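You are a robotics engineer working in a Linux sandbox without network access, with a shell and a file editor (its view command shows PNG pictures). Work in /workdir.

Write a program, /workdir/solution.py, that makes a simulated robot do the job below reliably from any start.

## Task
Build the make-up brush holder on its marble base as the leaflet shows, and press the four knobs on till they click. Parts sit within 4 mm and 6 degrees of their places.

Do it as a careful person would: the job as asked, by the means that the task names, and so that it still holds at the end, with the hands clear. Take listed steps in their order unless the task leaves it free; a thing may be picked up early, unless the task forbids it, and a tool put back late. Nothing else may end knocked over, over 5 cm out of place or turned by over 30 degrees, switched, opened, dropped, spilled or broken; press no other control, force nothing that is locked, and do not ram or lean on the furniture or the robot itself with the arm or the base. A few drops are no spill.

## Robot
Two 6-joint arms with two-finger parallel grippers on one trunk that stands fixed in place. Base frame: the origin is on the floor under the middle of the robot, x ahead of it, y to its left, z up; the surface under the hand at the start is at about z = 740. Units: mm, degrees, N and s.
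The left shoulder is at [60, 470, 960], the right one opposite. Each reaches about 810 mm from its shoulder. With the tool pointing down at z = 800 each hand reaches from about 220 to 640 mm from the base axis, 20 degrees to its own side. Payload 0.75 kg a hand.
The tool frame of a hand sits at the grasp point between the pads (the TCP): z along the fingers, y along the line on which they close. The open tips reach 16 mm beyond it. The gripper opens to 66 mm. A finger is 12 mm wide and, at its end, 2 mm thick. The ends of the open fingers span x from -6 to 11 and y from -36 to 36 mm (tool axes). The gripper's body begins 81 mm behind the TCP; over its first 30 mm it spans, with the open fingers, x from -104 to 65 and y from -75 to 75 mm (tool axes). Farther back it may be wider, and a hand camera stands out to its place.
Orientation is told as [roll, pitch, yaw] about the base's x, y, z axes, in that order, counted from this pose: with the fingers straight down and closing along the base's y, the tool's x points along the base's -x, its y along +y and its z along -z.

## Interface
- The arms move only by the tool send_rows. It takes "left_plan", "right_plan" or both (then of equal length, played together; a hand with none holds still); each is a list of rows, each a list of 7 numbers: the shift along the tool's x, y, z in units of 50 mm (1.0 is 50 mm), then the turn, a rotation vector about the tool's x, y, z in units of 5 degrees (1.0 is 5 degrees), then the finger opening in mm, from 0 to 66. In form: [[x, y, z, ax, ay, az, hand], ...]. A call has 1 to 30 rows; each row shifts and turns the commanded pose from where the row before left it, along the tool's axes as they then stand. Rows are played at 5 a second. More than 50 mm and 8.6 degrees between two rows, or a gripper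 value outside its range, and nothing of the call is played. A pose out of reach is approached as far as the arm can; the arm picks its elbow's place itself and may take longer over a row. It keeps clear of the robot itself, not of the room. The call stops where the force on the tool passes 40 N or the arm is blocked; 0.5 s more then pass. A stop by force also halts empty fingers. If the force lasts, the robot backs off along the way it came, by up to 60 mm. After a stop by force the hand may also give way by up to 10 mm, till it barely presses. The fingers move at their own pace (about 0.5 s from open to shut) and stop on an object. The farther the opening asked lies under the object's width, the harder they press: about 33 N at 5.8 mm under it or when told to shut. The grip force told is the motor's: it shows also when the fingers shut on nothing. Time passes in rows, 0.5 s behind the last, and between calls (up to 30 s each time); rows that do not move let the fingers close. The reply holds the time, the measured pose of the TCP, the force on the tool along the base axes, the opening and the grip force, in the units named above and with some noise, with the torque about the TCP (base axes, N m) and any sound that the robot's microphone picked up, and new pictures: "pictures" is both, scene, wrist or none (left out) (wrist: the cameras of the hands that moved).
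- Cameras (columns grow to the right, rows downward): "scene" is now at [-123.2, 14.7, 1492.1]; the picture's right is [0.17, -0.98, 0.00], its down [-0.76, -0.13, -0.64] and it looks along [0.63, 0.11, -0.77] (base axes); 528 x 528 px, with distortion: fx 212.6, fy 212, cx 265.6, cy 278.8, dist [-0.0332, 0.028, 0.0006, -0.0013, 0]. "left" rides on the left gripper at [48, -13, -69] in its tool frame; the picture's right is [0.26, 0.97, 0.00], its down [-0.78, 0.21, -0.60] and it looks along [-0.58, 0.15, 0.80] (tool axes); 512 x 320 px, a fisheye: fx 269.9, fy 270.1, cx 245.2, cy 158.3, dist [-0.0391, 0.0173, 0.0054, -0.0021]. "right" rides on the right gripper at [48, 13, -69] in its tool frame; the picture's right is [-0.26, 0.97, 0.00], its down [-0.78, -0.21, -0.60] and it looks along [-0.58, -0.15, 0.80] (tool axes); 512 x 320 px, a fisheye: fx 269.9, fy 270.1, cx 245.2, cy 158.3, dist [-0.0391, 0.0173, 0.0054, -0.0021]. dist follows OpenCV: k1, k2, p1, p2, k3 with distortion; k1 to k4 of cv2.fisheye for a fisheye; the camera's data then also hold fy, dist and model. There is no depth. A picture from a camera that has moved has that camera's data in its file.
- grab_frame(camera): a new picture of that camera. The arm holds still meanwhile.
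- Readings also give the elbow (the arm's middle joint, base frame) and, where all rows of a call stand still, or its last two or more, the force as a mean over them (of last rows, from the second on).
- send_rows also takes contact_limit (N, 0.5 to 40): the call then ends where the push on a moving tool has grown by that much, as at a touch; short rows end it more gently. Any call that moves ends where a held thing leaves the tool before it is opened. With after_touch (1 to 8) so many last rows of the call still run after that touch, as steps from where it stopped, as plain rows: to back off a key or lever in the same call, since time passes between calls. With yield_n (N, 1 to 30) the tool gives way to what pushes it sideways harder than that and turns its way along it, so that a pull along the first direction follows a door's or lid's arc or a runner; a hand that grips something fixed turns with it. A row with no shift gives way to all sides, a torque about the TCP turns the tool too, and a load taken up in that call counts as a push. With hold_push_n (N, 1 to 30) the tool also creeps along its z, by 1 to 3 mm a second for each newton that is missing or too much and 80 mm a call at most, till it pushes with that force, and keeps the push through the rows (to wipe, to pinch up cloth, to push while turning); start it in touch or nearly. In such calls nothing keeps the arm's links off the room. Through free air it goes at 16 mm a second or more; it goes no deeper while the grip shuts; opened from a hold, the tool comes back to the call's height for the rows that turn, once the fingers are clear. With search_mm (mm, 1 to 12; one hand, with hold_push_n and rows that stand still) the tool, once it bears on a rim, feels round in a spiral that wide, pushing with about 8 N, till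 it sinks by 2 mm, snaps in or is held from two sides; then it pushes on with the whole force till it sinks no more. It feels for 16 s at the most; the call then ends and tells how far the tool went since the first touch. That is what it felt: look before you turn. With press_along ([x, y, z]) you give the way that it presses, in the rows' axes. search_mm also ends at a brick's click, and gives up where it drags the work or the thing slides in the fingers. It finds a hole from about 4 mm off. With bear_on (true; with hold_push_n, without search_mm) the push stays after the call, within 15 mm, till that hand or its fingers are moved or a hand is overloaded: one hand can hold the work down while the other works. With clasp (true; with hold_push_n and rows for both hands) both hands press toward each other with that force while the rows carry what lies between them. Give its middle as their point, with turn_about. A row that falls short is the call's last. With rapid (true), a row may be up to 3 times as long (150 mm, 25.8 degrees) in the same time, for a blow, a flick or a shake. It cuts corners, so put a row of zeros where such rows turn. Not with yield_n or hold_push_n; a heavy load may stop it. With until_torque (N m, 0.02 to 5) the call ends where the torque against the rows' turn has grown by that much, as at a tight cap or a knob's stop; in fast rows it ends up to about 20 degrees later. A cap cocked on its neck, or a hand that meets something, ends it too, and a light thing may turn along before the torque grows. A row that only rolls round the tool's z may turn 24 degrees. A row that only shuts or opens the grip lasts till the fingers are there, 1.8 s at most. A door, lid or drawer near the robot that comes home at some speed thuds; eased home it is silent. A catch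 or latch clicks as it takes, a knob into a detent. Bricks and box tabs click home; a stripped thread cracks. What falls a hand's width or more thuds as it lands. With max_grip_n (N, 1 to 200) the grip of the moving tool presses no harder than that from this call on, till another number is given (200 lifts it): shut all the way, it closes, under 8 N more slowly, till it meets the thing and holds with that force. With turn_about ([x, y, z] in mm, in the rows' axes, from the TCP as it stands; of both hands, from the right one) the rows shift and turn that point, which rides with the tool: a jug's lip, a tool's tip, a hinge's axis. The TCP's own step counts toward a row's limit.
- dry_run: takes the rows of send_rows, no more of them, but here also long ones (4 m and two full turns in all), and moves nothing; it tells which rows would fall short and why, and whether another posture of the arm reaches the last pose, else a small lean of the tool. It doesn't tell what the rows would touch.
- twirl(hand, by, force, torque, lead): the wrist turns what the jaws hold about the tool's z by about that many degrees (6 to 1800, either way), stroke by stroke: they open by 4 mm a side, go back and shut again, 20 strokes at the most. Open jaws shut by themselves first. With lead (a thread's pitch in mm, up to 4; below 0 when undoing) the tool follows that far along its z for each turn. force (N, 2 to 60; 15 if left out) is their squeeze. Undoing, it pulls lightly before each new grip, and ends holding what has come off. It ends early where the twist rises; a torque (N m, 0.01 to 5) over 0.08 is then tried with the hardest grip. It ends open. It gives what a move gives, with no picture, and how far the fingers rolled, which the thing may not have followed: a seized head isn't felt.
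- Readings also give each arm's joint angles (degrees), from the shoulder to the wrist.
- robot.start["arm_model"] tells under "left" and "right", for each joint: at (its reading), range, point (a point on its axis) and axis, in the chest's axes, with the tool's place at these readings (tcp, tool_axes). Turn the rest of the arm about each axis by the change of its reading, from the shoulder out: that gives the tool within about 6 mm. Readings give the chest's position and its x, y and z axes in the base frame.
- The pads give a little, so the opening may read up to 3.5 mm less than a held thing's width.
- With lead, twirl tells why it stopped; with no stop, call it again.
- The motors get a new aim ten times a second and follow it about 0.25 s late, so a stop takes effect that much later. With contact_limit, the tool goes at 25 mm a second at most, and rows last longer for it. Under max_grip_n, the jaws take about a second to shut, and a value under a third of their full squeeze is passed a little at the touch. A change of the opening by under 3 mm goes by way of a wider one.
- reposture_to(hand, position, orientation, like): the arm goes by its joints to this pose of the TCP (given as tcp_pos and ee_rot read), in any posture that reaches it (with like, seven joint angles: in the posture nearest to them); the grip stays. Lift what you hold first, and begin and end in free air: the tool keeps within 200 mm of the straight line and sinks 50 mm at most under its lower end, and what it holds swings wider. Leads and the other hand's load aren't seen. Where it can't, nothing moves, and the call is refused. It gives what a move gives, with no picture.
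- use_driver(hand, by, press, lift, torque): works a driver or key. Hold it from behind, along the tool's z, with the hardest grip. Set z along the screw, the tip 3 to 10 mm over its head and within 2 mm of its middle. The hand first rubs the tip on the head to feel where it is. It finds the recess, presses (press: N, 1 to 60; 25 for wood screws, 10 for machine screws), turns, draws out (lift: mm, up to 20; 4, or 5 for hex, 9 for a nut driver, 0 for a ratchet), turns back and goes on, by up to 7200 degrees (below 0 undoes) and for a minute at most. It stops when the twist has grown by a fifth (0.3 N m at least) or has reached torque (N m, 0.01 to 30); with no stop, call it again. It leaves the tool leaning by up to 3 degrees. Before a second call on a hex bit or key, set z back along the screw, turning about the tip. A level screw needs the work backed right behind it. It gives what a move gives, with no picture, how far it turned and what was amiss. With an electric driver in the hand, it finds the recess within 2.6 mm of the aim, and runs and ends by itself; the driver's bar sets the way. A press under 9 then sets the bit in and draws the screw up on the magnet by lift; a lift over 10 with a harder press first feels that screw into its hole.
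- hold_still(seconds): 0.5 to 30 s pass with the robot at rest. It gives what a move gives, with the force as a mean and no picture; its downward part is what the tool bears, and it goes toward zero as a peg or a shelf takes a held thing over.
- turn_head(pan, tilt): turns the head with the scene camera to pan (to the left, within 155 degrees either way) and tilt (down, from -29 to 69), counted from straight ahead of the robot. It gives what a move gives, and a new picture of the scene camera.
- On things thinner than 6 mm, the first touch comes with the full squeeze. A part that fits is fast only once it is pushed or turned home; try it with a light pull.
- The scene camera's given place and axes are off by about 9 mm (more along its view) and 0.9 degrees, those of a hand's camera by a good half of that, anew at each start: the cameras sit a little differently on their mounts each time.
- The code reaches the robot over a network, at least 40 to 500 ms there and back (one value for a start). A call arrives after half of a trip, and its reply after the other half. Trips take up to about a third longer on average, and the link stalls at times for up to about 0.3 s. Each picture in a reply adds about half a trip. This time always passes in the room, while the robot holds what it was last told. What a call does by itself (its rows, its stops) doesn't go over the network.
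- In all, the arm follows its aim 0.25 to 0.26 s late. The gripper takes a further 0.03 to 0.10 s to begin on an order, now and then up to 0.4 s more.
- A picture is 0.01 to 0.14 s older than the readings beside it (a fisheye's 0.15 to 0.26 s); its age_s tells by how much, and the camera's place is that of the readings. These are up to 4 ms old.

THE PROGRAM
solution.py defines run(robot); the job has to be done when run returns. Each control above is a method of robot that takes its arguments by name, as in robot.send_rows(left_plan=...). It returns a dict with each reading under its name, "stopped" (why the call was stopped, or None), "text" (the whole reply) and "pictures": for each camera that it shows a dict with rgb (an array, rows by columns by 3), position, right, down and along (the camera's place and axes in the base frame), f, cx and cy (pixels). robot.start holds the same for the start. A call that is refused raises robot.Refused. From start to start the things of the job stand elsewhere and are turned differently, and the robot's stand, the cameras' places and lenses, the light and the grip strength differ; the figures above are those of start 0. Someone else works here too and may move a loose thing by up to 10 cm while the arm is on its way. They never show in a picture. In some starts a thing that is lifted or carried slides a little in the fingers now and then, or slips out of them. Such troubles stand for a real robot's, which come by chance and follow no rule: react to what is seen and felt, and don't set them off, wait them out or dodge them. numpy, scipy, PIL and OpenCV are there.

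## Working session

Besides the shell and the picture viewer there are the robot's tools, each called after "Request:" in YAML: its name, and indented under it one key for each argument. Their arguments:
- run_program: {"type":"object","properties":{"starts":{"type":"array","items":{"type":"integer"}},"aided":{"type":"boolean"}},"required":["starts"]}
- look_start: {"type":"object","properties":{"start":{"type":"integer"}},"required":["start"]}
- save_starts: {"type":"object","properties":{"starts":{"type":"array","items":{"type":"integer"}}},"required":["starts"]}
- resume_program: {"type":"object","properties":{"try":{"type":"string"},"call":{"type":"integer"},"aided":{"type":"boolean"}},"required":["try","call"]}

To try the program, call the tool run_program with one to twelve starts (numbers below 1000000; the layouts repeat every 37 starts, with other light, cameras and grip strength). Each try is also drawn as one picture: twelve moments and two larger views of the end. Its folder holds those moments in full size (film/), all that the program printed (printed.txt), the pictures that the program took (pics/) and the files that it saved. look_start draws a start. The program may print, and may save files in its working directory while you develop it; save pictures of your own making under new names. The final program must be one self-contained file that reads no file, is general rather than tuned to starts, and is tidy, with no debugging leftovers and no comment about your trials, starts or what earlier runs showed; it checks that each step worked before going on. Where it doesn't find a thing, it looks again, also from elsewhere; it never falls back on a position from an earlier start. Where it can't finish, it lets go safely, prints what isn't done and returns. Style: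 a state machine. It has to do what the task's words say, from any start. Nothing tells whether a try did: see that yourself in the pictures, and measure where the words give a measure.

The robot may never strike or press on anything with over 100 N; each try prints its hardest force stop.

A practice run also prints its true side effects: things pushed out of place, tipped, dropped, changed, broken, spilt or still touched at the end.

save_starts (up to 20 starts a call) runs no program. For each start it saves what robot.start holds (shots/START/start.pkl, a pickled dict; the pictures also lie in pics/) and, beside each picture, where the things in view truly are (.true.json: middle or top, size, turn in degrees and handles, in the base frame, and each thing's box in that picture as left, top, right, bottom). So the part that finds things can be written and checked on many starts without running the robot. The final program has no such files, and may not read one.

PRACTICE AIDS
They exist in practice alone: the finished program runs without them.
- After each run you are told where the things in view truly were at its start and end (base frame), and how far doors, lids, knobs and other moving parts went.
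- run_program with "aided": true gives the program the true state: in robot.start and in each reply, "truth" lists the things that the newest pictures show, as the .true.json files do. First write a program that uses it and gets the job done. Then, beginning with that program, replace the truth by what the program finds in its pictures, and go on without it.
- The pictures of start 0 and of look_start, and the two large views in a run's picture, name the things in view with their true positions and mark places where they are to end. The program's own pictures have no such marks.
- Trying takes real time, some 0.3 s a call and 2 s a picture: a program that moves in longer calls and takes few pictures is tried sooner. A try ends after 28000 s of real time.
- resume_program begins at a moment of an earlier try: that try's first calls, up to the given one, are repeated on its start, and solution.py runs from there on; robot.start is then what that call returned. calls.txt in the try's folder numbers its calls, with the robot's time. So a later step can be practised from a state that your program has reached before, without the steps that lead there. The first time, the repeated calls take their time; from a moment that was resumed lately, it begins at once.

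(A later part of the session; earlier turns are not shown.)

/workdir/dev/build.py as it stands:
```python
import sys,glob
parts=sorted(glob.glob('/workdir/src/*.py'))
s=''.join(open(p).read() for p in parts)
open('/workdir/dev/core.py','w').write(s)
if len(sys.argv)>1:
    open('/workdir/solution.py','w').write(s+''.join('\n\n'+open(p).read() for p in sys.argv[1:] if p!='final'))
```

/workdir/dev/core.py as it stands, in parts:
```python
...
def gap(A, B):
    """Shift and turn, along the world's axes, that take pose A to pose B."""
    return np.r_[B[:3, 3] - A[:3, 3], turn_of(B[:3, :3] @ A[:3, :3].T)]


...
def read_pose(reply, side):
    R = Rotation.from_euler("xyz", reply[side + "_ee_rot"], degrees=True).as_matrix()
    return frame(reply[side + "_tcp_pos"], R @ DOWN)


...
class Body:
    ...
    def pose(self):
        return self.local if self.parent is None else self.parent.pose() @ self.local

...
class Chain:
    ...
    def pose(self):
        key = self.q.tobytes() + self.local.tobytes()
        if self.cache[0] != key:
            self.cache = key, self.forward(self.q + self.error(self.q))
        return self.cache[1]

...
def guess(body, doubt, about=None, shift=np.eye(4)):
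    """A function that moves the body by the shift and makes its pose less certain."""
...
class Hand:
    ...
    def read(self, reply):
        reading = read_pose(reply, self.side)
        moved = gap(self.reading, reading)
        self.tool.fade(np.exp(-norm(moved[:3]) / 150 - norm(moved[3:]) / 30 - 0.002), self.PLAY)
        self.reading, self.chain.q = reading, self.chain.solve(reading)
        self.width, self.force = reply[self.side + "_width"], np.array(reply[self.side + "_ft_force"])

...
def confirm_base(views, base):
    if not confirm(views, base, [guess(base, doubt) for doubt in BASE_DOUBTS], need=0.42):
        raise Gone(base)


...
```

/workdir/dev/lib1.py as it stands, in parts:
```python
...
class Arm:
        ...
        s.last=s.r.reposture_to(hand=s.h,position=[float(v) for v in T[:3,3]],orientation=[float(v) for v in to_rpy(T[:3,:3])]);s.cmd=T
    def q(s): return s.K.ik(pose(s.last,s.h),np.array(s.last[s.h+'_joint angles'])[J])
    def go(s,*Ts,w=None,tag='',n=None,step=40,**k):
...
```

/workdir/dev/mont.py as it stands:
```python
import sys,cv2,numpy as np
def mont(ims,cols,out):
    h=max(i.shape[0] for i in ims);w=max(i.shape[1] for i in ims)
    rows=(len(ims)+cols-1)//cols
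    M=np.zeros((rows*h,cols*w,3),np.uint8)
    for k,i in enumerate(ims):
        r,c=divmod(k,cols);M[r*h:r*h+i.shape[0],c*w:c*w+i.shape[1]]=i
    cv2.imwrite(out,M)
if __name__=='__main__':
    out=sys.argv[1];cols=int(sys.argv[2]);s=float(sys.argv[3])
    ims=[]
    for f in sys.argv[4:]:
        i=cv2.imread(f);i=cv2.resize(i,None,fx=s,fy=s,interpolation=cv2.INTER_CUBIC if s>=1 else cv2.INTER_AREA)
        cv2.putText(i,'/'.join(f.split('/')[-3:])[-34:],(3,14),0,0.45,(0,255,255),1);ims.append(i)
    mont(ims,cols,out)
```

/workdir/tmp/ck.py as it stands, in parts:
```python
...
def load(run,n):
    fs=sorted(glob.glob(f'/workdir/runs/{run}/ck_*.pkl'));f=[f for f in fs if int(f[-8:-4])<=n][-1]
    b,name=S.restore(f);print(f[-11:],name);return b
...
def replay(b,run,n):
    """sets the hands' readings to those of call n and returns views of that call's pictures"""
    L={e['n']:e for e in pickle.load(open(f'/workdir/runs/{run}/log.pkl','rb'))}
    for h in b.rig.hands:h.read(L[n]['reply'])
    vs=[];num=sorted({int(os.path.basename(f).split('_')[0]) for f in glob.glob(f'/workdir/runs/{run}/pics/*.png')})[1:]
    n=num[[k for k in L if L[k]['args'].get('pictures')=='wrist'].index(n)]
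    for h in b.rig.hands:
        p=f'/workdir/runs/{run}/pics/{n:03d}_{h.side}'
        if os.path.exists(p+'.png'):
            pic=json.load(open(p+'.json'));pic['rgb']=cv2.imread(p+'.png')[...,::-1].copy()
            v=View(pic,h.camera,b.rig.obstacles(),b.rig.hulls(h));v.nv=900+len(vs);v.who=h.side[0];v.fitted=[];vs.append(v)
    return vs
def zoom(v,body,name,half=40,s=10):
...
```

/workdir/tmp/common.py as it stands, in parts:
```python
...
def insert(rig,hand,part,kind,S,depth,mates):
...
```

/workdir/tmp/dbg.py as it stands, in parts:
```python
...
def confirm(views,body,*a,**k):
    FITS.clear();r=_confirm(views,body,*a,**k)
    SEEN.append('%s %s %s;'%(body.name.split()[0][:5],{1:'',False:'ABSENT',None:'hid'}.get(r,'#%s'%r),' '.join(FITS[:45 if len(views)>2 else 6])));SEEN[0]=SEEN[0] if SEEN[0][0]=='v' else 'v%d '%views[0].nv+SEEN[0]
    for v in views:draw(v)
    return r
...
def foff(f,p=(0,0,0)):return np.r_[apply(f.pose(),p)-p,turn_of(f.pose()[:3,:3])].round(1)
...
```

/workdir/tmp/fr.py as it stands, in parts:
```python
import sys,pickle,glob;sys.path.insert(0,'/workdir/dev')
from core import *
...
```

View /workdir/tmp/m.png

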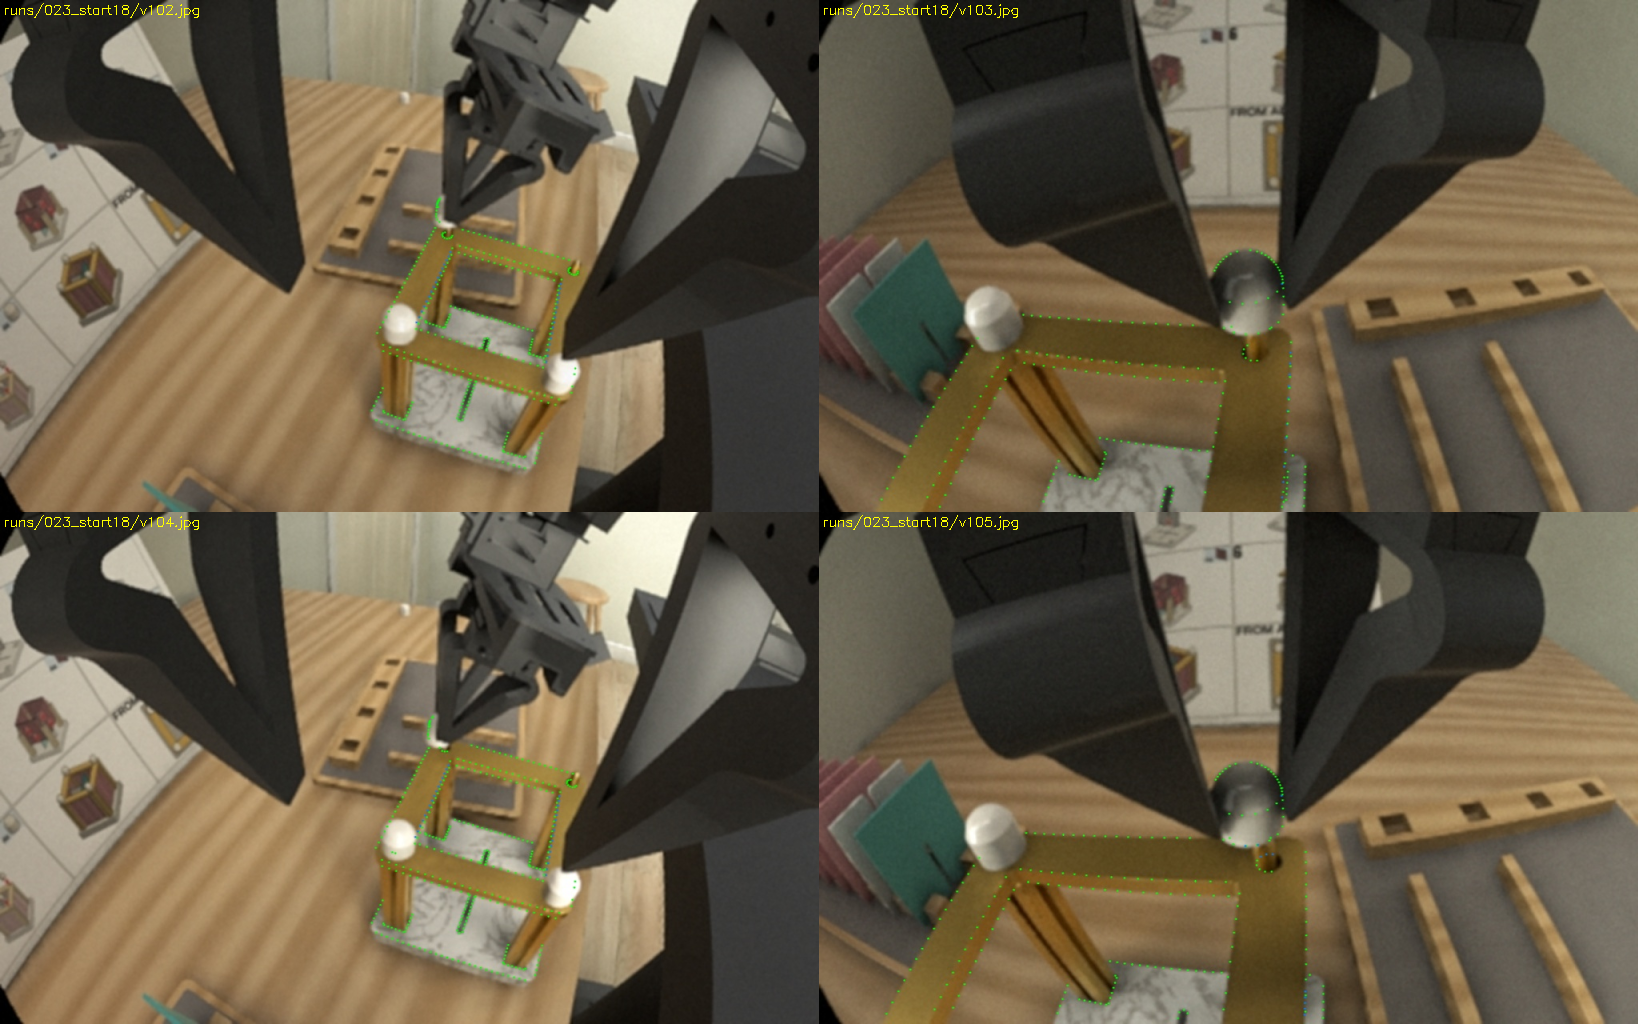

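```bash
cd /workdir; python dev/build.py tmp/dbg.py; cd tmp; cat > t5.py <<'E'
from ck import *
run='023_start18';b=load(run,374);f=b.fitter
for j,m in enumerate((375,380,384)):
    vs=replay(b,run,m);confirm_base(vs,b.base)
    confirm(vs[::-1],f.part,[guess(f.part,(k,.1,k,.2,k+.2,.2),f.hand.pose()) for k in (2,3,8)]);print(foff(f),S.SEEN[-1])
    for v in vs:zoom(v,f.part,f'z{v.who}{j}.png',45 if v.who=='r' else 22,6 if v.who=='r' else 12)
E
python t5.py; python ../dev/mont.py m.png 3 1 zr[012].png zl[012].png
```

```text
ck_0372.pkl carry
[ 0.2  1.3 17.3  3.2 -0.5  0.1] knob  r:0.50/6 l!0.00/2 r:0.50/6 l!0.00/2 r:0.51/6 l!0.00/2;
[ 1.2 -1.  14.4  1.1 -0.1  0.1] knob  r:0.51/6 l!0.00/2 r:0.51/6 l!0.00/2 r:0.49/6 l!0.00/2;
[ 4.7 -7.3 11.4 -0.  -0.8 -0.1] knob  r:0.45/6 l!0.00/2 r:0.45/6 l!0.00/2 r:0.44/6 l!0.00/2;
```

View /workdir/tmp/m.png

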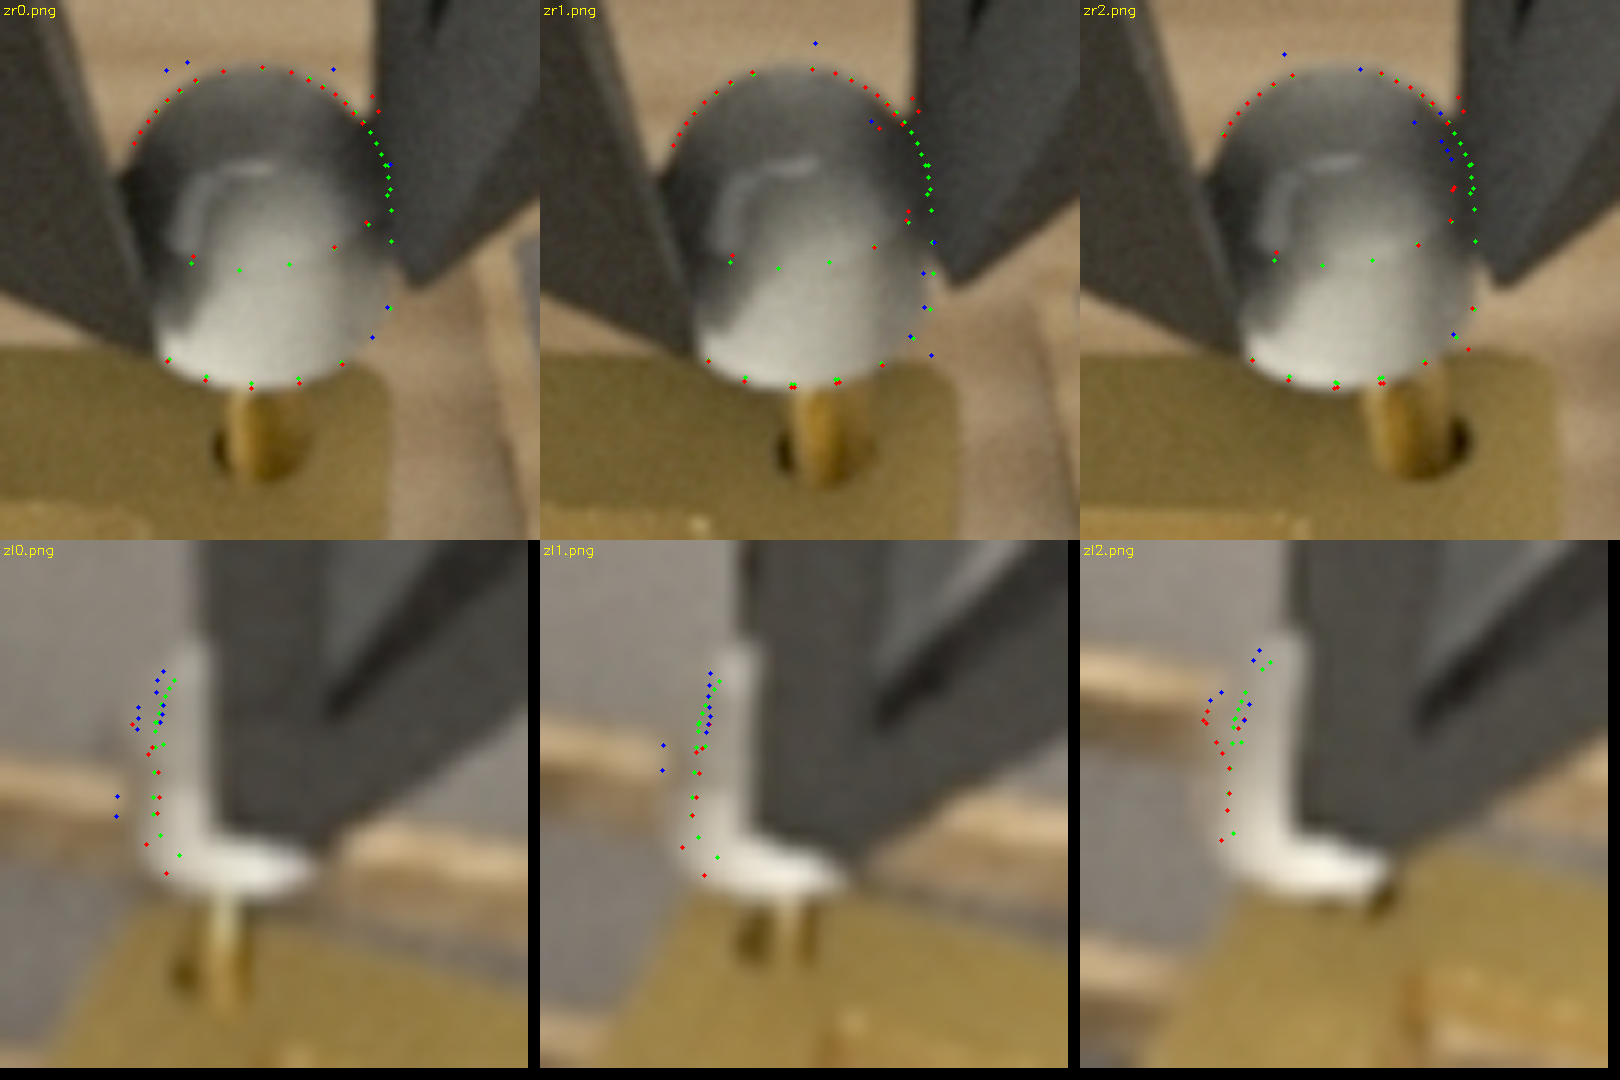

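```bash
cd /workdir/tmp; cat > t6.py <<'E'
from ck import *
run=sys.argv[1];side=sys.argv[2]
LG={e['n']:e for e in pickle.load(open(f'/workdir/runs/{run}/log.pkl','rb'))}
for n in range(int(sys.argv[3]),int(sys.argv[4])+1):
    if n in LG:
        e=LG[n];r=e['reply'];T=read_pose(r,side)
        print(n,T[:3,3],'aim-read',gap(T,e['aim'][side]),'F',np.array(r[side+'_ft_force']),'q',np.array(r[side+'_joint angles']),r[side+'_width'],r['text'][:60].replace('\n','|') if 'reach' in r['text'] else '')
E
python t6.py 023_start18 right 379 390;python t6.py 023_start18 right 594 601
```

```text
379 [369.3   0.4 881.5] aim-read [ 0.4  4.  12.5  1.4 -0.5  0.1] F [-4.5 -9.8 -2.2] q [ 61.5  36.6   0.   72.2 -16.4  57.3  48.8] 16.8 
380 [368.8   1.  881.7] aim-read [ 1.1  3.4 12.7  1.4 -0.6  0. ] F [-3.8 -9.2 -0.9] q [ 61.6  36.6   0.   72.2 -16.4  57.3  48.8] 16.8 
381 [368.8   0.7 880.6] aim-read [ 1.   2.9 21.2  2.2 -1.3  0. ] F [ 7.8 14.2 -1.8] q [ 61.7  36.6   0.   72.5 -16.9  56.9  49.4] 16.8 
382 [370.3   3.5 879.1] aim-read [-1.  -1.7 -3.6 -0.3  0.3 -0.1] F [ 0.9  3.6 10.2] q [ 61.7  36.6   0.   73.1 -17.4  55.2  50.1] 16.8 
383 [371.8   6.5 879. ] aim-read [-0.8  0.3  0.1 -0.1  0.3 -0.1] F [-5.2 -9.8  7. ] q [ 61.8  37.1   0.   72.1 -17.5  55.4  50.1] 16.8 
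384 [371.6   6.6 879.1] aim-read [-0.6  0.2  0.  -0.1  0.3 -0.1] F [-3.5 -8.5  6.6] q [ 61.8  37.1   0.   72.1 -17.5  55.4  50.2] 16.8 
385 [372.    7.9 881.6] aim-read [ 2.4  4.2 27.1  2.4 -1.2  0.1] F [ 0.  -0.1 -5.7] q [ 61.9  37.1   0.   71.7 -17.5  55.6  50.2] 16.8 
386 [369.3   1.8 881. ] aim-read [ 1.5  2.4 21.4  1.9 -1.1 -0.2] F [ 2.3  4.5 -4.7] q [ 61.9  36.5   0.   72.7 -17.5  56.4  49.4] 16.8 
387 [370.7   2.8 881. ] aim-read [ 1.4  4.   8.3  1.  -0.5  0.3] F [-5.5 -8.7  0.9] q [ 61.8  36.8   0.   72.3 -17.7  56.5  50.1] 16.8 
388 [369.3   2.1 879.5] aim-read [ 1.1  2.8 20.3  1.9 -0.8  0.4] F [ 7.6 15.1 -2. ] q [ 61.9  36.8   0.   72.6 -17.8  56.5  50.2] 16.8 
389 [370.8   5.7 879.1] aim-read [-0.4 -1.9 -3.2 -0.2  0.7  0. ] F [ 1.1  1.8 10. ] q [ 62.1  36.8   0.   72.9 -18.5  54.9  50.7] 16.8 
390 [372.6   7.9 879.4] aim-read [-0.7  0.7 -0.  -0.1  0.2 -0.5] F [ -4.4 -10.4   7.1] q [ 61.8  37.1   0.   72.2 -17.9  54.7  49.8] 16.8 
594 [368.   -1.5 879.9] aim-read [ 1.2  2.9 21.6  1.8 -1.3 -0.1] F [ 9.4 13.7 -1.5] q [59.3 34.3  0.  76.4 -9.4 51.7 24.2] 16.8 
595 [368.4  -3.  879.6] aim-read [ 0.5  4.5 21.6  1.9 -1.1  0.1] F [ 5.5  9.4 -3.7] q [ 59.4  33.8   0.   77.7 -10.4  50.3  25.1] 16.8 
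596 [367.5  -2.3 879.5] aim-read [ 1.8  5.1  8.3  0.8 -0.3 -0. ] F [-2.2 -3.   2.8] q [ 59.5  33.8   0.   77.7 -10.4  50.3  24.8] 16.8 
597 [367.2  -1.8 878.2] aim-read [ 2.7  4.2  9.6  1.  -0.7 -0.2] F [ -6.8 -11.   -0.7] q [ 59.5  34.1   0.   77.2 -10.1  50.8  24.9] 16.8 
598 [367.7  -1.9 878.6] aim-read [ 3.4  5.7 22.3  2.2 -1.3 -0.1] F [ 2.   2.5 -3.3] q [ 59.5  34.1   0.   77.2 -10.3  50.8  24.9] 16.8 
599 [367.6  -1.3 869.7] aim-read [ 1.   1.3  4.7  0.8 -0.3  0.1] F [-1.1 -0.2  3.6] q [ 59.7  34.8   0.   77.7 -10.8  49.6  25.6] 16.8 
600 [367.3  -0.8 867.9] aim-read [ 1.1  0.5 -0.   0.6 -0.2  0.1] F [-4.  -4.4  7.2] q [ 59.6  35.    0.   77.8 -10.7  49.2  25.6] 17.1 
601 [367.4  -0.7 867.9] aim-read [ 1.   0.4 -0.   0.6 -0.2  0.2] F [-3.  -5.4  7.4] q [ 59.6  35.    0.   77.8 -10.7  49.2  25.6] 16.8 
```

```bash
cd /workdir; python tmp/s.py 019 | cut -c1-260; python tmp/s.py 018 | cut -c1-200
```

```text
019_start0 slide W1 T1 P2 P2 P1 P1 p1 p2 p1 p1 F1 <no free spot for a knob>@408 K1 K1 K1 K1 END 781s
019_start1 slide W1 T1 P3 P5 P3 P3 p1 p1 p1 p1 F1 K1 < knob is not where it should be>@497 K1 < marble base is not where it should be>@545 K1 K1 END 932s
019_start2 slide W1 T1 P2 P1 P2 P1 p1 p1 p1 p1 F1 K1 K1 K1 K1 END 792s
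019_start3 slide W1 T1 P1 P1 P5 P1 p1 p1 p1 p1 F1 < knob is not where it should be>@551+ HEARD None STOP stopped in row 3 (right hand): the force on @587 <right arm was stopped: stopped in row 3 (rig>@587 END 928s
019_start4 slide W4 T1 P1 P1 P2 P4 p1 p2 p1 p1 F1 K1 K1 K1 K1 END 826s
019_start6 slide slide slide slide slide W1 T1 P1 <post slipped>@191 < post is not where it should be>@206++++++ END 423s
019_start7 slide W1 T1 P3 P1 P1 P1 p1 p1 p1 p1 F1 K1 < knob is not where it should be>@439 K1 < knob is not where it should be>@471 K1 K1 END 852s
019_start8 slide W1 T1 P5 P1 P1 P1 p1 p1 p1 p1 F1 < knob is not where it should be>@444 K1 K1 K1 K1 END 904s
019_start9 slide W2 T1 P1 P1 P2 P1 p1 p1 p1 p1 F1 < knob is not where it should be>@392 <no free spot for a knob>@395 K1 K1 < knob is not where it should be>@460 K2 K1 END 859s
019_start10 < marble base is not where it should be>@21 W2 T1 P13 P1 P3 P2 p1 p1 p1 p1 F1 K1 K2 < knob is not where it should be>@627 K1 K1 END 943s
019_start11 slide W1 T1 P1 P2 P4 P1 p5 p1 p1 p1 F1 < knob is not where it should be>@469 K1 K1 < knob is not where it should be>@532 K1 K1 END 933s
019_start19 W1 T1 P2 P3 P2 P1 p5 p1 p1 p1 F1 K1 K1 K1 K1 END 830s
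018_start1 VARIANT 30 1.6 slide W1 <white divider does not show in its seat>@82++ T2 <no free way for right arm>@122+++++++ END 279s
018_start2 VARIANT 20 1.6 slide <a part was not found>@87+++++++ END 465s
018_start3 VARIANT 30 0 <knob is not where it was>@19 slide W1 slide <white divider does not show in its seat>@115 T2 P1 <no free way for right arm>@168+++++++ END 295s
018_start4 VARIANT 20 1.6 <knob is not where it was>@19 slide W1 <white divider does not show in its seat>@93+ T2 <no free way for right arm>@127+++++++ END 236s
018_start5 VARIANT 30 0 slide W2 T1 P1 P1 P1 P3 p1 p1 p1 p1 F1 <knob is not where it was>@418 K1 K1 <knob is not where it was>@481+++++ K1 <no free spot for a knob>@539 <a part was not found>@580 <no 
018_start19 VARIANT 30 1.6 W1 <white divider does not show in its seat>@44 T1 <post is not where it was>@88++++ P1 <no free way for right arm>@195+++++++ END 355s
```

```bash
cd /workdir; awk -F'[][ ]' '/^\[/{n=$2} n>=200' runs/023_start12/log.txt | grep -v "hover\|press\|trace\|marbl\|== seat\|== survey\|place_base\|== carry\|change_view\|== recover\|== fetch\|== study" | cut -c1-190 | head -70
```

```text
[200 293s] look [ 1.7 -0.1  0.8 -0.1 -0.2 -0.1] [0.2 0.2 0.2] [ 0.3  0.1  0.6 -0.1  0.3 -0. ] [ 0.1  0.2  0.2  0.2 -0.   0.3]
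[200 293s] == release top frame 1
[203 298s] == check
   left at [ 1.1  0.1  0.8 -0.1 -0.2  0.1]
[205 300s] pick knob left [656.3  85.  740. ] lean 0 tilt 46
       v55 knob ABSENT l!0.15/8 l!0.15/8 l!0.15/11 l!0.13/13 l!0.20/9 l!0.18/9;
[208 307s] TROUBLE Gone('the knob is not where it should be')
[214 315s] note_knobs [ 654. -206.] [ 391. -164.] [651.  72.] [313. -41.]
[214 315s] pick knob left [650.8  72.  740. ] lean 0 tilt 46
       v57 knob #2 l:0.57/9 l:0.57/9 l!0.32/11 l!0.24/13 l!0.31/9 l!0.18/9; knob #2 l:0.47/9 l:0.48/9 l!0.22/12 l!0.18/16 l!0.13/9 l!0.17/9;
[225 332s] DROP knob
[226 334s] TROUBLE Trouble('the part slipped')
[232 342s] note_knobs [ 653. -206.] [ 391. -164.] [689. 132.] [313. -41.]
       v60 knob  l:0.58/10 l:0.52/8 l:0.51/9 l:0.44/10 l!0.37/7 l:0.44/11 l!0.36/10 l!0.34/7 l!0.36/10 l!0.37/8 l!0.32/8 l!0.37/9 l!0.39/9 l:0.43/7 l!0.37/9 l:0.57/9 l:0.48/7 l:0.55/9 l:0.49
[241 350s] study True [688.6 131.7 748.7] lean 0 -2
[241 350s] pick knob left [688.6 131.7 740.7] lean 0 tilt 39
       v63 knob  l:0.36/9 l!0.31/9; knob  l:0.31/9 l!0.29/9;
[256 376s] look [-0.1  1.4 28.   1.4  4.6  0.5] [0.8 0.5 0.5] [ 0.8 -0.2  0.7 -0.1 -0.2  0.1]
[258 378s] look [ 0.6  0.7 13.3  0.6  1.9  0.3] [0.5 0.4 0.3] [ 0.7 -0.1  0.7 -0.1 -0.1  0. ]
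[263 388s] look [-0.1 -2.3 12.1  1.7  6.9 -0.2] [0.5 0.3 0.3] [ 0.5 -0.8  0.7 -0.  -0.   0.1]
[269 399s] look [-0.9 -3.9 12.6 -1.3  0.  -0.2] [0.5 0.4 0.3] [-0.6 -0.9  0.8 -0.1  0.   0.2]
[275 409s] look [ 0.5 -6.4 12.2 -0.9 -0.5 -0.2] [0.5 0.4 0.4] [-0.6 -4.9  1.2  0.   0.1  1.4]
[278 412s] look [-0.7 -6.  11.8 -0.3  1.4 -0.1] [0.5 0.4 0.3] [-0.2 -4.5  1.1  0.   0.1  1.7]
[287 425s] look [ 6.3 -5.7  8.1  0.2  1.1 -0. ] [0.8 0.4 0.3] [-1.  -2.9  0.9  0.3 -0.1  1.6]
       v79 knob  l:0.52/9 l:0.55/8 l:0.51/9 l!0.35/10 l:0.46/7 l!0.30/11 l!0.36/10 l:0.41/6 l!0.36/10 l!0.40/9 l!0.39/8 l!0.36/9 l!0.30/9 l:0.43/7 l!0.29/9 l:0.47/10 l:0.41/7 l:0.53/9 l:0.53
[306 455s] study True [695.6 130.1 749.2] lean 0 165
[306 455s] pick knob left [695.6 130.1 741.2] lean 0 tilt 46
       v82 knob  l:0.52/9; knob  l:0.39/9 l:0.42/9;
[321 478s] look [ 4.1 -0.6 22.3 -0.8 -1.2  0.4] [0.6 0.5 0.6] [-0.8 -1.4  0.9  0.1 -0.1  0.9]
[327 483s] look [ 1.3 -1.8 13.  -0.1 -0.3 -0.2] [0.6 0.5 0.5] [-0.9 -0.7  0.9  0.  -0.1  0.7]
[333 493s] look [ 0.3 -6.  12.2 -1.1  0.2  0.2] [0.6 0.5 0.6] [-0.6 -0.1  1.   0.  -0.1  0.4]
[338 502s] look [ 1.3 -3.3 12.  -0.7  0.3 -0.3] [0.6 0.5 0.6] [-1.  -0.   1.  -0.  -0.1  0.4]
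[345 513s] look [-0.1 -5.7 12.  -0.9 -0.2 -0.2] [0.6 0.5 0.5] [-0.5 -0.   1.  -0.  -0.2  0.3]
[348 516s] look [ 0.1 -5.4  9.7  0.4  1.4 -0.4] [0.7 0.5 0.6] [-0.2 -0.1  0.9  0.  -0.2  0.1]
[356 528s] look [ 0.5 -1.6  9.9  0.1  0.7 -0.3] [0.8 0.5 0.8] [-0.3 -0.4  0.8 -0.1 -0.1  0. ]
       v98 knob  l:0.50/8 l:0.59/7 l:0.59/8 l:0.41/6 l!0.40/7 l:0.41/7 l!0.34/7 l:0.41/8 l!0.37/8 l:0.48/8 l!0.37/7 l!0.40/7 l:0.47/7 l:0.42/7 l!0.40/7 l:0.45/7 l:0.60/8 l:0.54/8 l:0.43/8 l:
[378 560s] study True [699.  127.6 749.2] lean 0 117
[378 560s] pick knob left [699.  127.6 741.2] lean 0 tilt 46
       v101 knob ABSENT l!0.08/8 l!0.08/9;
[381 565s] TROUBLE Gone('the knob is not where it should be')
[387 574s] note_knobs [ 654. -207.] [ 391. -164.] [714. 184.] [313. -41.]
[387 574s] pick knob left [713.9 183.5 740. ] lean 0 tilt 46
       v103 knob #10 l!0.25/8 l!0.26/8 l!0.21/11 l!0.32/12 l!0.27/9 l!0.26/9;
[390 582s] TROUBLE Toppled('the knob may lie on its side')
       v104 knob #2 l:0.57/8 l:0.52/8 l:0.51/7 l:0.50/9 l:0.53/9 l:0.59/8 l!0.37/11 l!0.35/11 l!0.39/7 l:0.46/10 l!0.35/10 l!0.40/6 l!0.36/10 l!0.36/9 l:0.41/7 l:0.47/9 l!0.35/9 l:0.47/9 l:0
[402 597s] study True [714.1 183.1 751.1] lean 3 90
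[402 597s] pick knob left [714.1 182.7 743.1] lean 3 tilt 46
       v107 knob ABSENT l!0.28/9 l!0.31/9;
[405 607s] TROUBLE Gone('the knob is not where it should be')
[411 617s] note_knobs [ 653. -207.] [ 391. -164.] [713. 182.] [313. -41.]
[411 617s] pick knob left [712.9 182.1 740. ] lean 0 tilt 46
       v109 knob #10 l:0.32/9 l!0.33/9 l!0.26/12 l!0.31/13 l!0.30/9 l!0.25/9;
[414 624s] TROUBLE Toppled('the knob may lie on its side')
[414 624s] == give_up
[414 624s] == finish
[418 634s] END cpu 46
```

```bash
cd /workdir; cat > tmp/crop.py <<'E'
# crop.py out run scale half v1 v2 ... : crops round the green overlay
import sys,cv2,numpy as np;sys.path.insert(0,'/workdir/dev');from mont import mont
out,run,s,h=sys.argv[1],sys.argv[2],float(sys.argv[3]),int(sys.argv[4]);ims=[]
for v in sys.argv[5:]:
    i=cv2.imread(f'/workdir/runs/{run}/v{int(v):03d}.jpg');g=(i[...,1].astype(int)-i[...,2]>90)&(i[...,1].astype(int)-i[...,0]>90)
    y,x=np.median(np.argwhere(g),0).astype(int) if g.any() else (400,512)
    c=np.pad(i,((h,h),(h,h),(0,0)))[y:y+2*h,x:x+2*h];c=cv2.resize(c,None,fx=s,fy=s,interpolation=cv2.INTER_CUBIC);cv2.putText(c,v,(3,14),0,.5,(0,255,255),1);ims.append(c)
mont(ims,max(1,int(1500/(2*h*s))),out)
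E
python tmp/crop.py tmp/m.png 023_start12 2.5 60 60 61 62 63 64 79 80 81 104 105 106 107 103 109 58
```

```text
(no output)
```

View /workdir/tmp/m.png

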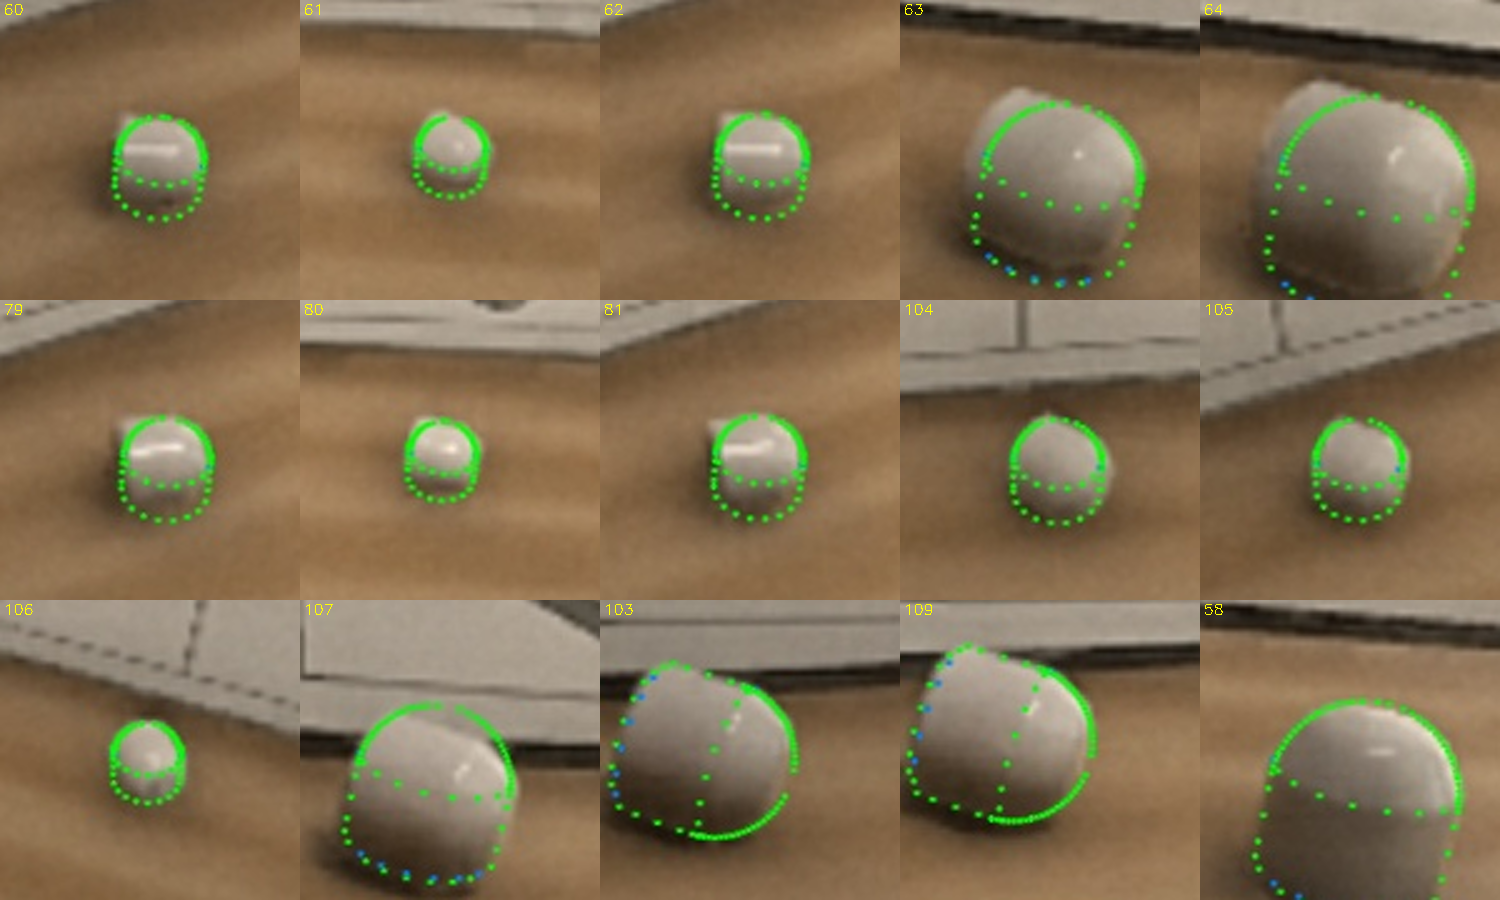

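```bash
cd /workdir; F='hover\|press\|trace\|== seat\|== survey\|place_base\|== carry\|change_view\|== recover\|== fetch\|== study'; awk -F'[][ ]' '/^\[/{n=$2} n>=425' runs/023_start10/log.txt | grep -v "$F" | cut -c1-170 | head -24; echo; awk -F'[][ ]' '/^\[/{n=$2} n>=140 && n<170' runs/023_start10/log.txt | grep -v "$F" | cut -c1-250; echo;  awk -F'[][ ]' '/^\[/{n=$2} n>=372 && n<=412' runs/023_start10/log.txt | grep -v "$F" | cut -c1-170
```

```text
[436 680s] DROP knob
[437 683s] TROUBLE Trouble('the part slipped')
[443 691s] note_knobs
[446 694s] note_knobs
[449 698s] note_knobs
[452 702s] note_knobs
[455 706s] note_knobs [366. 221.]
[455 706s] pick knob left [366.  221.3 749. ] lean 0 tilt 0
       v127 knob hid l!0.12/4 l!0.07/4 l!0.15/12 l!0.09/12 l!0.12/12 l!0.12/12;
[458 710s] TROUBLE Gone('the knob is not where it should be')
[464 718s] note_knobs
[467 721s] note_knobs
[470 725s] note_knobs
[473 729s] note_knobs
[476 732s] note_knobs [365. 220.]
[476 732s] pick knob left [365.  219.9 749. ] lean 0 tilt 0
       v133 knob ABSENT l!0.10/5 l!0.10/5 l!0.08/9 l!0.08/9 l!0.09/9 l!0.11/9;
[480 743s] TROUBLE Gone('the knob is not where it should be')
[487 756s] note_knobs
[490 759s] note_knobs
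[493 763s] note_knobs
[496 767s] note_knobs
[499 770s] note_knobs [368. 220.]
[499 770s] pick knob left [368.4 219.5 749. ] lean 0 tilt 0

[141 197s] pick top frame right [ 438.8 -106.5  761.1] lean 0 tilt 0
       v39 top  r:0.85/18; top  r:0.85/16;
[152 215s] TROUBLE Trouble('the top frame slipped')
[153 216s] HEARD None STOP stopped in row 1 (right hand): the held thing left the tool; the commanded pose is now the measured one
[153 216s] TROUBLE Trouble('the right arm was stopped: stopped in row 1 (right hand): the held thing left the tool; the commanded pose is now the measured one')
[153 216s] == search
       v41 top  r:0.71/33 r:0.74/38 r:0.74/33;
[162 236s] pick top frame right [ 438.3 -106.7  761.2] lean 0 tilt 0
       v44 top  r:0.86/19; top  r:0.84/15;

[373 589s] note_knobs
[376 593s] note_knobs
[379 599s] note_knobs
[382 603s] note_knobs [368. 220.]
[382 603s] pick knob left [367.6 220.  749. ] lean 0 tilt 0
       v108 knob hid l!0.11/4 l!0.09/5 l!0.07/9 l!0.09/9 l!0.08/9 l!0.12/9;
[386 613s] TROUBLE Gone('the knob is not where it should be')
[393 626s] note_knobs
[396 629s] note_knobs
[399 633s] note_knobs
[402 637s] note_knobs
[405 640s] note_knobs [365. 222.]
[405 640s] pick knob left [364.8 221.8 749. ] lean 0 tilt 0
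       v114 knob hid l!0.07/4 l!0.07/4 l!0.15/12 l!0.12/11 l!0.10/12 l!0.16/12;
[408 644s] TROUBLE Gone('the knob is not where it should be')
[411 649s] note_knobs
```

```bash
cd /workdir; grep -n "note_knobs\|pick knob\|^.*study True" runs/023_start10/log.txt | cut -c1-110 | head -24; python dev/mont.py tmp/m.png 2 0.75 runs/023_start10/v{122,123,127,128}.jpg
```

```text
8:[6 6s] note_knobs
10:[9 10s] note_knobs [ 297. -128.] [ 368. -260.]
13:[13 14s] note_knobs [ 297. -128.] [ 360. -269.] [ 538. -270.]
15:[16 18s] note_knobs [ 288. -132.] [ 358. -267.] [ 534. -277.]
19:[31 37s] note_knobs [ 288. -132.] [ 358. -267.] [ 534. -277.]
143:[188 271s] pick knob right [ 534.4 -276.6  749. ] lean 0 tilt 32
147:[195 286s] note_knobs [ 288. -132.] [ 358. -267.] [ 526. -273.]
151:[195 286s] pick knob right [ 526.1 -273.3  749. ] lean 0 tilt 25
156:[213 312s] note_knobs [ 288. -132.] [ 358. -267.] [ 529. -278.]
159:[223 333s] study True [ 525.9 -278.7  757.8] lean 0 -178
163:[223 333s] pick knob right [ 357.8 -267.   740. ] lean 0 tilt 32
168:[245 372s] note_knobs [ 288. -132.] [ 360. -298.] [ 534. -277.]
171:[255 394s] study True [ 363.  -297.5  747.7] lean 90 100
175:[255 394s] pick knob right [ 364.4 -305.4  747.7] lean 90 tilt 46
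197:[284 436s] pick knob right [ 533.8 -276.7  749. ] lean 0 tilt 25
221:[314 483s] pick knob right [ 288.1 -131.7  740. ] lean 0 tilt 15
226:[330 510s] note_knobs [ 352. -173.]
229:[340 532s] study True [ 353.2 -172.8  748.4] lean 90 -17
233:[340 532s] pick knob right [ 345.6 -170.4  748.4] lean 90 tilt 53
253:[373 589s] note_knobs
254:[376 593s] note_knobs
255:[379 599s] note_knobs
256:[382 603s] note_knobs [368. 220.]
259:[382 603s] pick knob left [367.6 220.  749. ] lean 0 tilt 0
```

View /workdir/tmp/m.png

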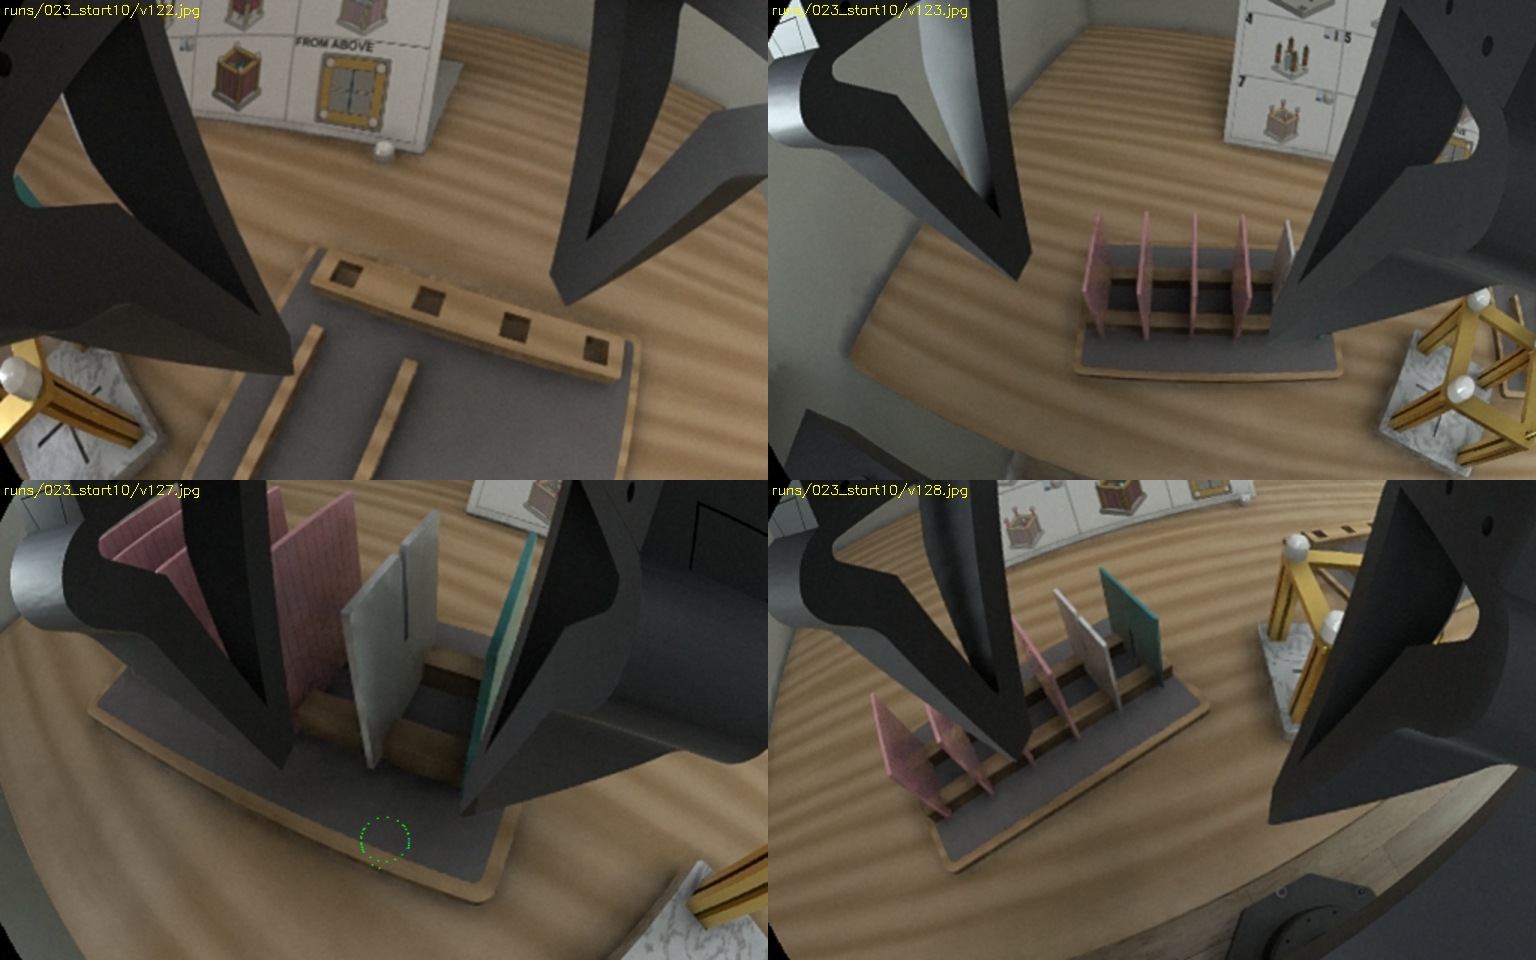

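```bash
cd /workdir; F='hover\|press\|trace\|== seat\|== survey\|place_base\|== carry\|change_view\|== recover\|== fetch\|== study\|== search'; awk -F'[][ ]' '/^\[/{n=$2} n>=104 && n<=160' runs/023_start6/log.txt | grep -v "$F" | cut -c1-330 | head -24; echo;  awk -F'[][ ]' '/^\[/{n=$2} n>=56 && n<=80' runs/023_start4/log.txt | grep -v "$F" | cut -c1-420;echo;  awk -F'[][ ]' '/^\[/{n=$2} n>=166 && n<=190 || n>=248 && n<=270' runs/023_start15/log.txt | grep -v "$F" | cut -c1-420
```

```text
[105 179s] DROP post
[106 182s] TROUBLE Trouble('the part slipped')
       v26 post  r:0.71/18 r:0.52/17 r:0.49/12; post  r:0.75/10 r:0.77/4 r:0.55/10; top  r:0.72/27 r:0.59/37 r:0.65/30; post ABSENT r!0.03/23 r!0.18/26 r!0.20/18 r!0.03/23 r!0.17/26 r!0.25/18;
[119 207s] find post True [ 399.7 -181.5  756. ] [-0.22, -0.97, 0.01]
[119 207s] pick post right [ 438.8 -196.6  752.2] lean 1 tilt 39
       v29 post  r:0.76/16; post  r:0.68/16;
[128 223s] DROP post
[129 225s] TROUBLE Trouble('the part slipped')
       v31 post  r:0.57/16 r:0.69/15 r:0.68/13; post  r:0.71/17 r:0.62/16 r:0.73/17; top  r:0.61/16 r:0.82/36 r:0.58/33; post ABSENT r!0.13/18 r!0.03/22 r!0.19/16 r!0.13/18 r!0.03/21 r!0.20/16;
[141 246s] find post False [  0.2 -27.6  67.8] [-0.01, 0.01, 1.0]
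[141 246s] TROUBLE Trouble('the post was not found')
       v34 post  r:0.59/18 r:0.81/13 r:0.68/15; post  r:0.68/20 r:0.54/23 r:0.73/17; top  r:0.74/20 r:0.55/45 r:0.70/38;
[151 270s] find top frame False [ 338.5 -113.5  762.8] [-0.0, 0.0, 1.0]
[151 270s] TROUBLE Trouble('the top frame was not found')
       v37 post  r:0.70/17 r:0.73/17 r:0.61/16;
[160 290s] find top frame False [ 338.3 -113.7  762.9] [0.0, 0.0, 1.0]
[160 290s] TROUBLE Trouble('the top frame was not found')
       v40 post  r:0.72/20 r:0.76/17 r:0.55/23;

[56 77s] TROUBLE Trouble('the part slipped')
       v11 teal  l:0.52/16 l!0.48/12 l:0.61/22 l:0.53/15 l:0.49/11 l:0.59/20; pink #2 l!0.28/18 l!0.34/20 l!0.31/5 l!0.40/18 l:0.55/20 l!0.17/6; pink  l:0.50/9 l:0.51/7 l!0.36/7 l:0.50/9 l:0.51/7 l!0.47/5; pink  l!0.41/17 l:0.52/11 l!0.40/7 l!0.41/17 l:0.52/11 l!0.44/7; pink ABSENT l!0.47/15 l!0.48/17 l!0.42/6 l!0.48/16 l!0.48/17 l!0.43/6; white ABSENT l!0.04/21 l!0.06/21 l!0.19/12 l!0.06/20 l!0.09/20 l!0.22/12;
[69 102s] find pink pane True [305.2 411.3 794.2] [0.0, 0.02, 1.0]
[69 102s] find pink pane False [305.8 411.  794.2] [-0.0, 0.02, 1.0]
[69 102s] TROUBLE Trouble('the pink pane was not found')
       v14 teal  l:0.49/11 l:0.60/11 l!0.44/14 l:0.53/11 l:0.61/11 l!0.47/14; pink  l!0.39/12 l:0.62/8 l!0.00/3 l!0.39/12 l:0.62/8 l!0.00/3; pink  l!0.46/14 l:0.69/14 l!0.39/10 l:0.48/13 l:0.67/14 l!0.38/10; pink  l!0.45/7 l:0.69/9 l!0.44/5 l!0.46/7 l:0.69/9 l!0.44/5;
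[79 127s] find pink pane False [306.2 411.  794.3] [-0.0, 0.02, 1.0]
[79 127s] TROUBLE Trouble('the pink pane was not found')
       v17 teal  l:0.49/16 l:0.51/15 l:0.55/18 l:0.49/16 l:0.51/15 l:0.55/18; pink ABSENT l!0.47/16 l!0.46/17 l!0.44/3 l!0.47/16 l!0.46/17 l!0.46/3; pink  l:0.51/9 l!0.46/7 l!0.25/9 l:0.52/9 l!0.45/7 l!0.25/9; pink  l!0.40/18 l:0.53/11 l!0.37/5 l!0.40/18 l:0.53/11 l!0.39/5;

[166 276s] TROUBLE Trouble('the part slipped')
       v43 pink  l:0.64/19 l:0.60/5 l:0.66/20; pink  l:0.59/13 l:0.60/5 l:0.73/15; pink  l:0.63/12 l:0.60/5 l:0.49/9; white  l:0.72/16 l:0.69/20 l:0.71/14; teal  l:0.56/9 l:0.63/18 l:0.53/7; pink  l:0.68/18 l:0.52/7 l:0.75/17;
[179 305s] find white divider False [ 0.9 41.3 53.1] [0.0, 0.04, 1.0]
[179 305s] TROUBLE Trouble('the white divider was not found')
       v46 pink  l:0.73/14 l:0.77/11 l:0.61/7; pink  l:0.66/16 l:0.80/14 l:0.64/6; pink  l:0.58/14 l:0.72/13 l:0.49/6; teal  l:0.52/11 l!0.41/11 l:0.57/17 l:0.55/11 l!0.42/11 l:0.57/17; pink  l:0.71/11 l:0.71/6 l:0.57/9;
[188 330s] find white divider True [416.1 355.  751.3] [0.93, 0.36, 0.12]
[188 330s] pick pink pane left [467.9 288.1 752.4] lean 4 tilt 0
       v49 pink  l:0.61/16; pink  l:0.57/17;
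[248 431s] TROUBLE Trouble('the part slipped')
       v67 pink  l!0.44/19 l:0.52/8 l:0.48/10 l!0.45/20 l:0.63/8 l:0.55/9; pink  l:0.62/15 l:0.48/4 l:0.53/6; white ABSENT l!0.16/7 l!0.00/2 l!0.14/3 l!0.17/7 l!0.00/2 l!0.00/3; teal  l:0.72/5 l:0.68/16 l:0.59/3; pink ABSENT l!0.03/15 l!0.06/12 l!0.07/17 l!0.03/15 l!0.08/9 l!0.07/17;
[260 448s] find white divider False [416.  355.7 751.3] [0.92, 0.36, 0.12]
[260 448s] TROUBLE Trouble('the white divider was not found')
       v70 pink  l:0.48/16 l:0.63/14 l!0.46/9 l:0.49/16 l:0.61/14 l!0.46/9; pink  l:0.62/11 l:0.77/14 l:0.49/6; teal  l:0.52/11 l!0.43/11 l:0.57/14 l:0.54/11 l!0.43/11 l:0.56/14;
[269 470s] find white divider False [416.  355.7 751.3] [0.92, 0.36, 0.12]
[269 470s] TROUBLE Trouble('the white divider was not found')
       v73 pink  l:0.48/18 l!0.46/9 l:0.59/19 l:0.49/18 l!0.46/9 l:0.59/19; pink  l:0.52/18 l:0.61/5 l:0.57/11; teal  l!0.41/11 l:0.70/16 l!0.39/12 l!0.43/11 l:0.70/15 l!0.40/12;
```

```bash
cd /workdir; python dev/mont.py tmp/m.png 3 0.55 runs/023_start4/v{011,012,013}.jpg runs/023_start15/v{067,068,069}.jpg runs/023_start6/v{031,032,033}.jpg
```

```text
(no output)
```

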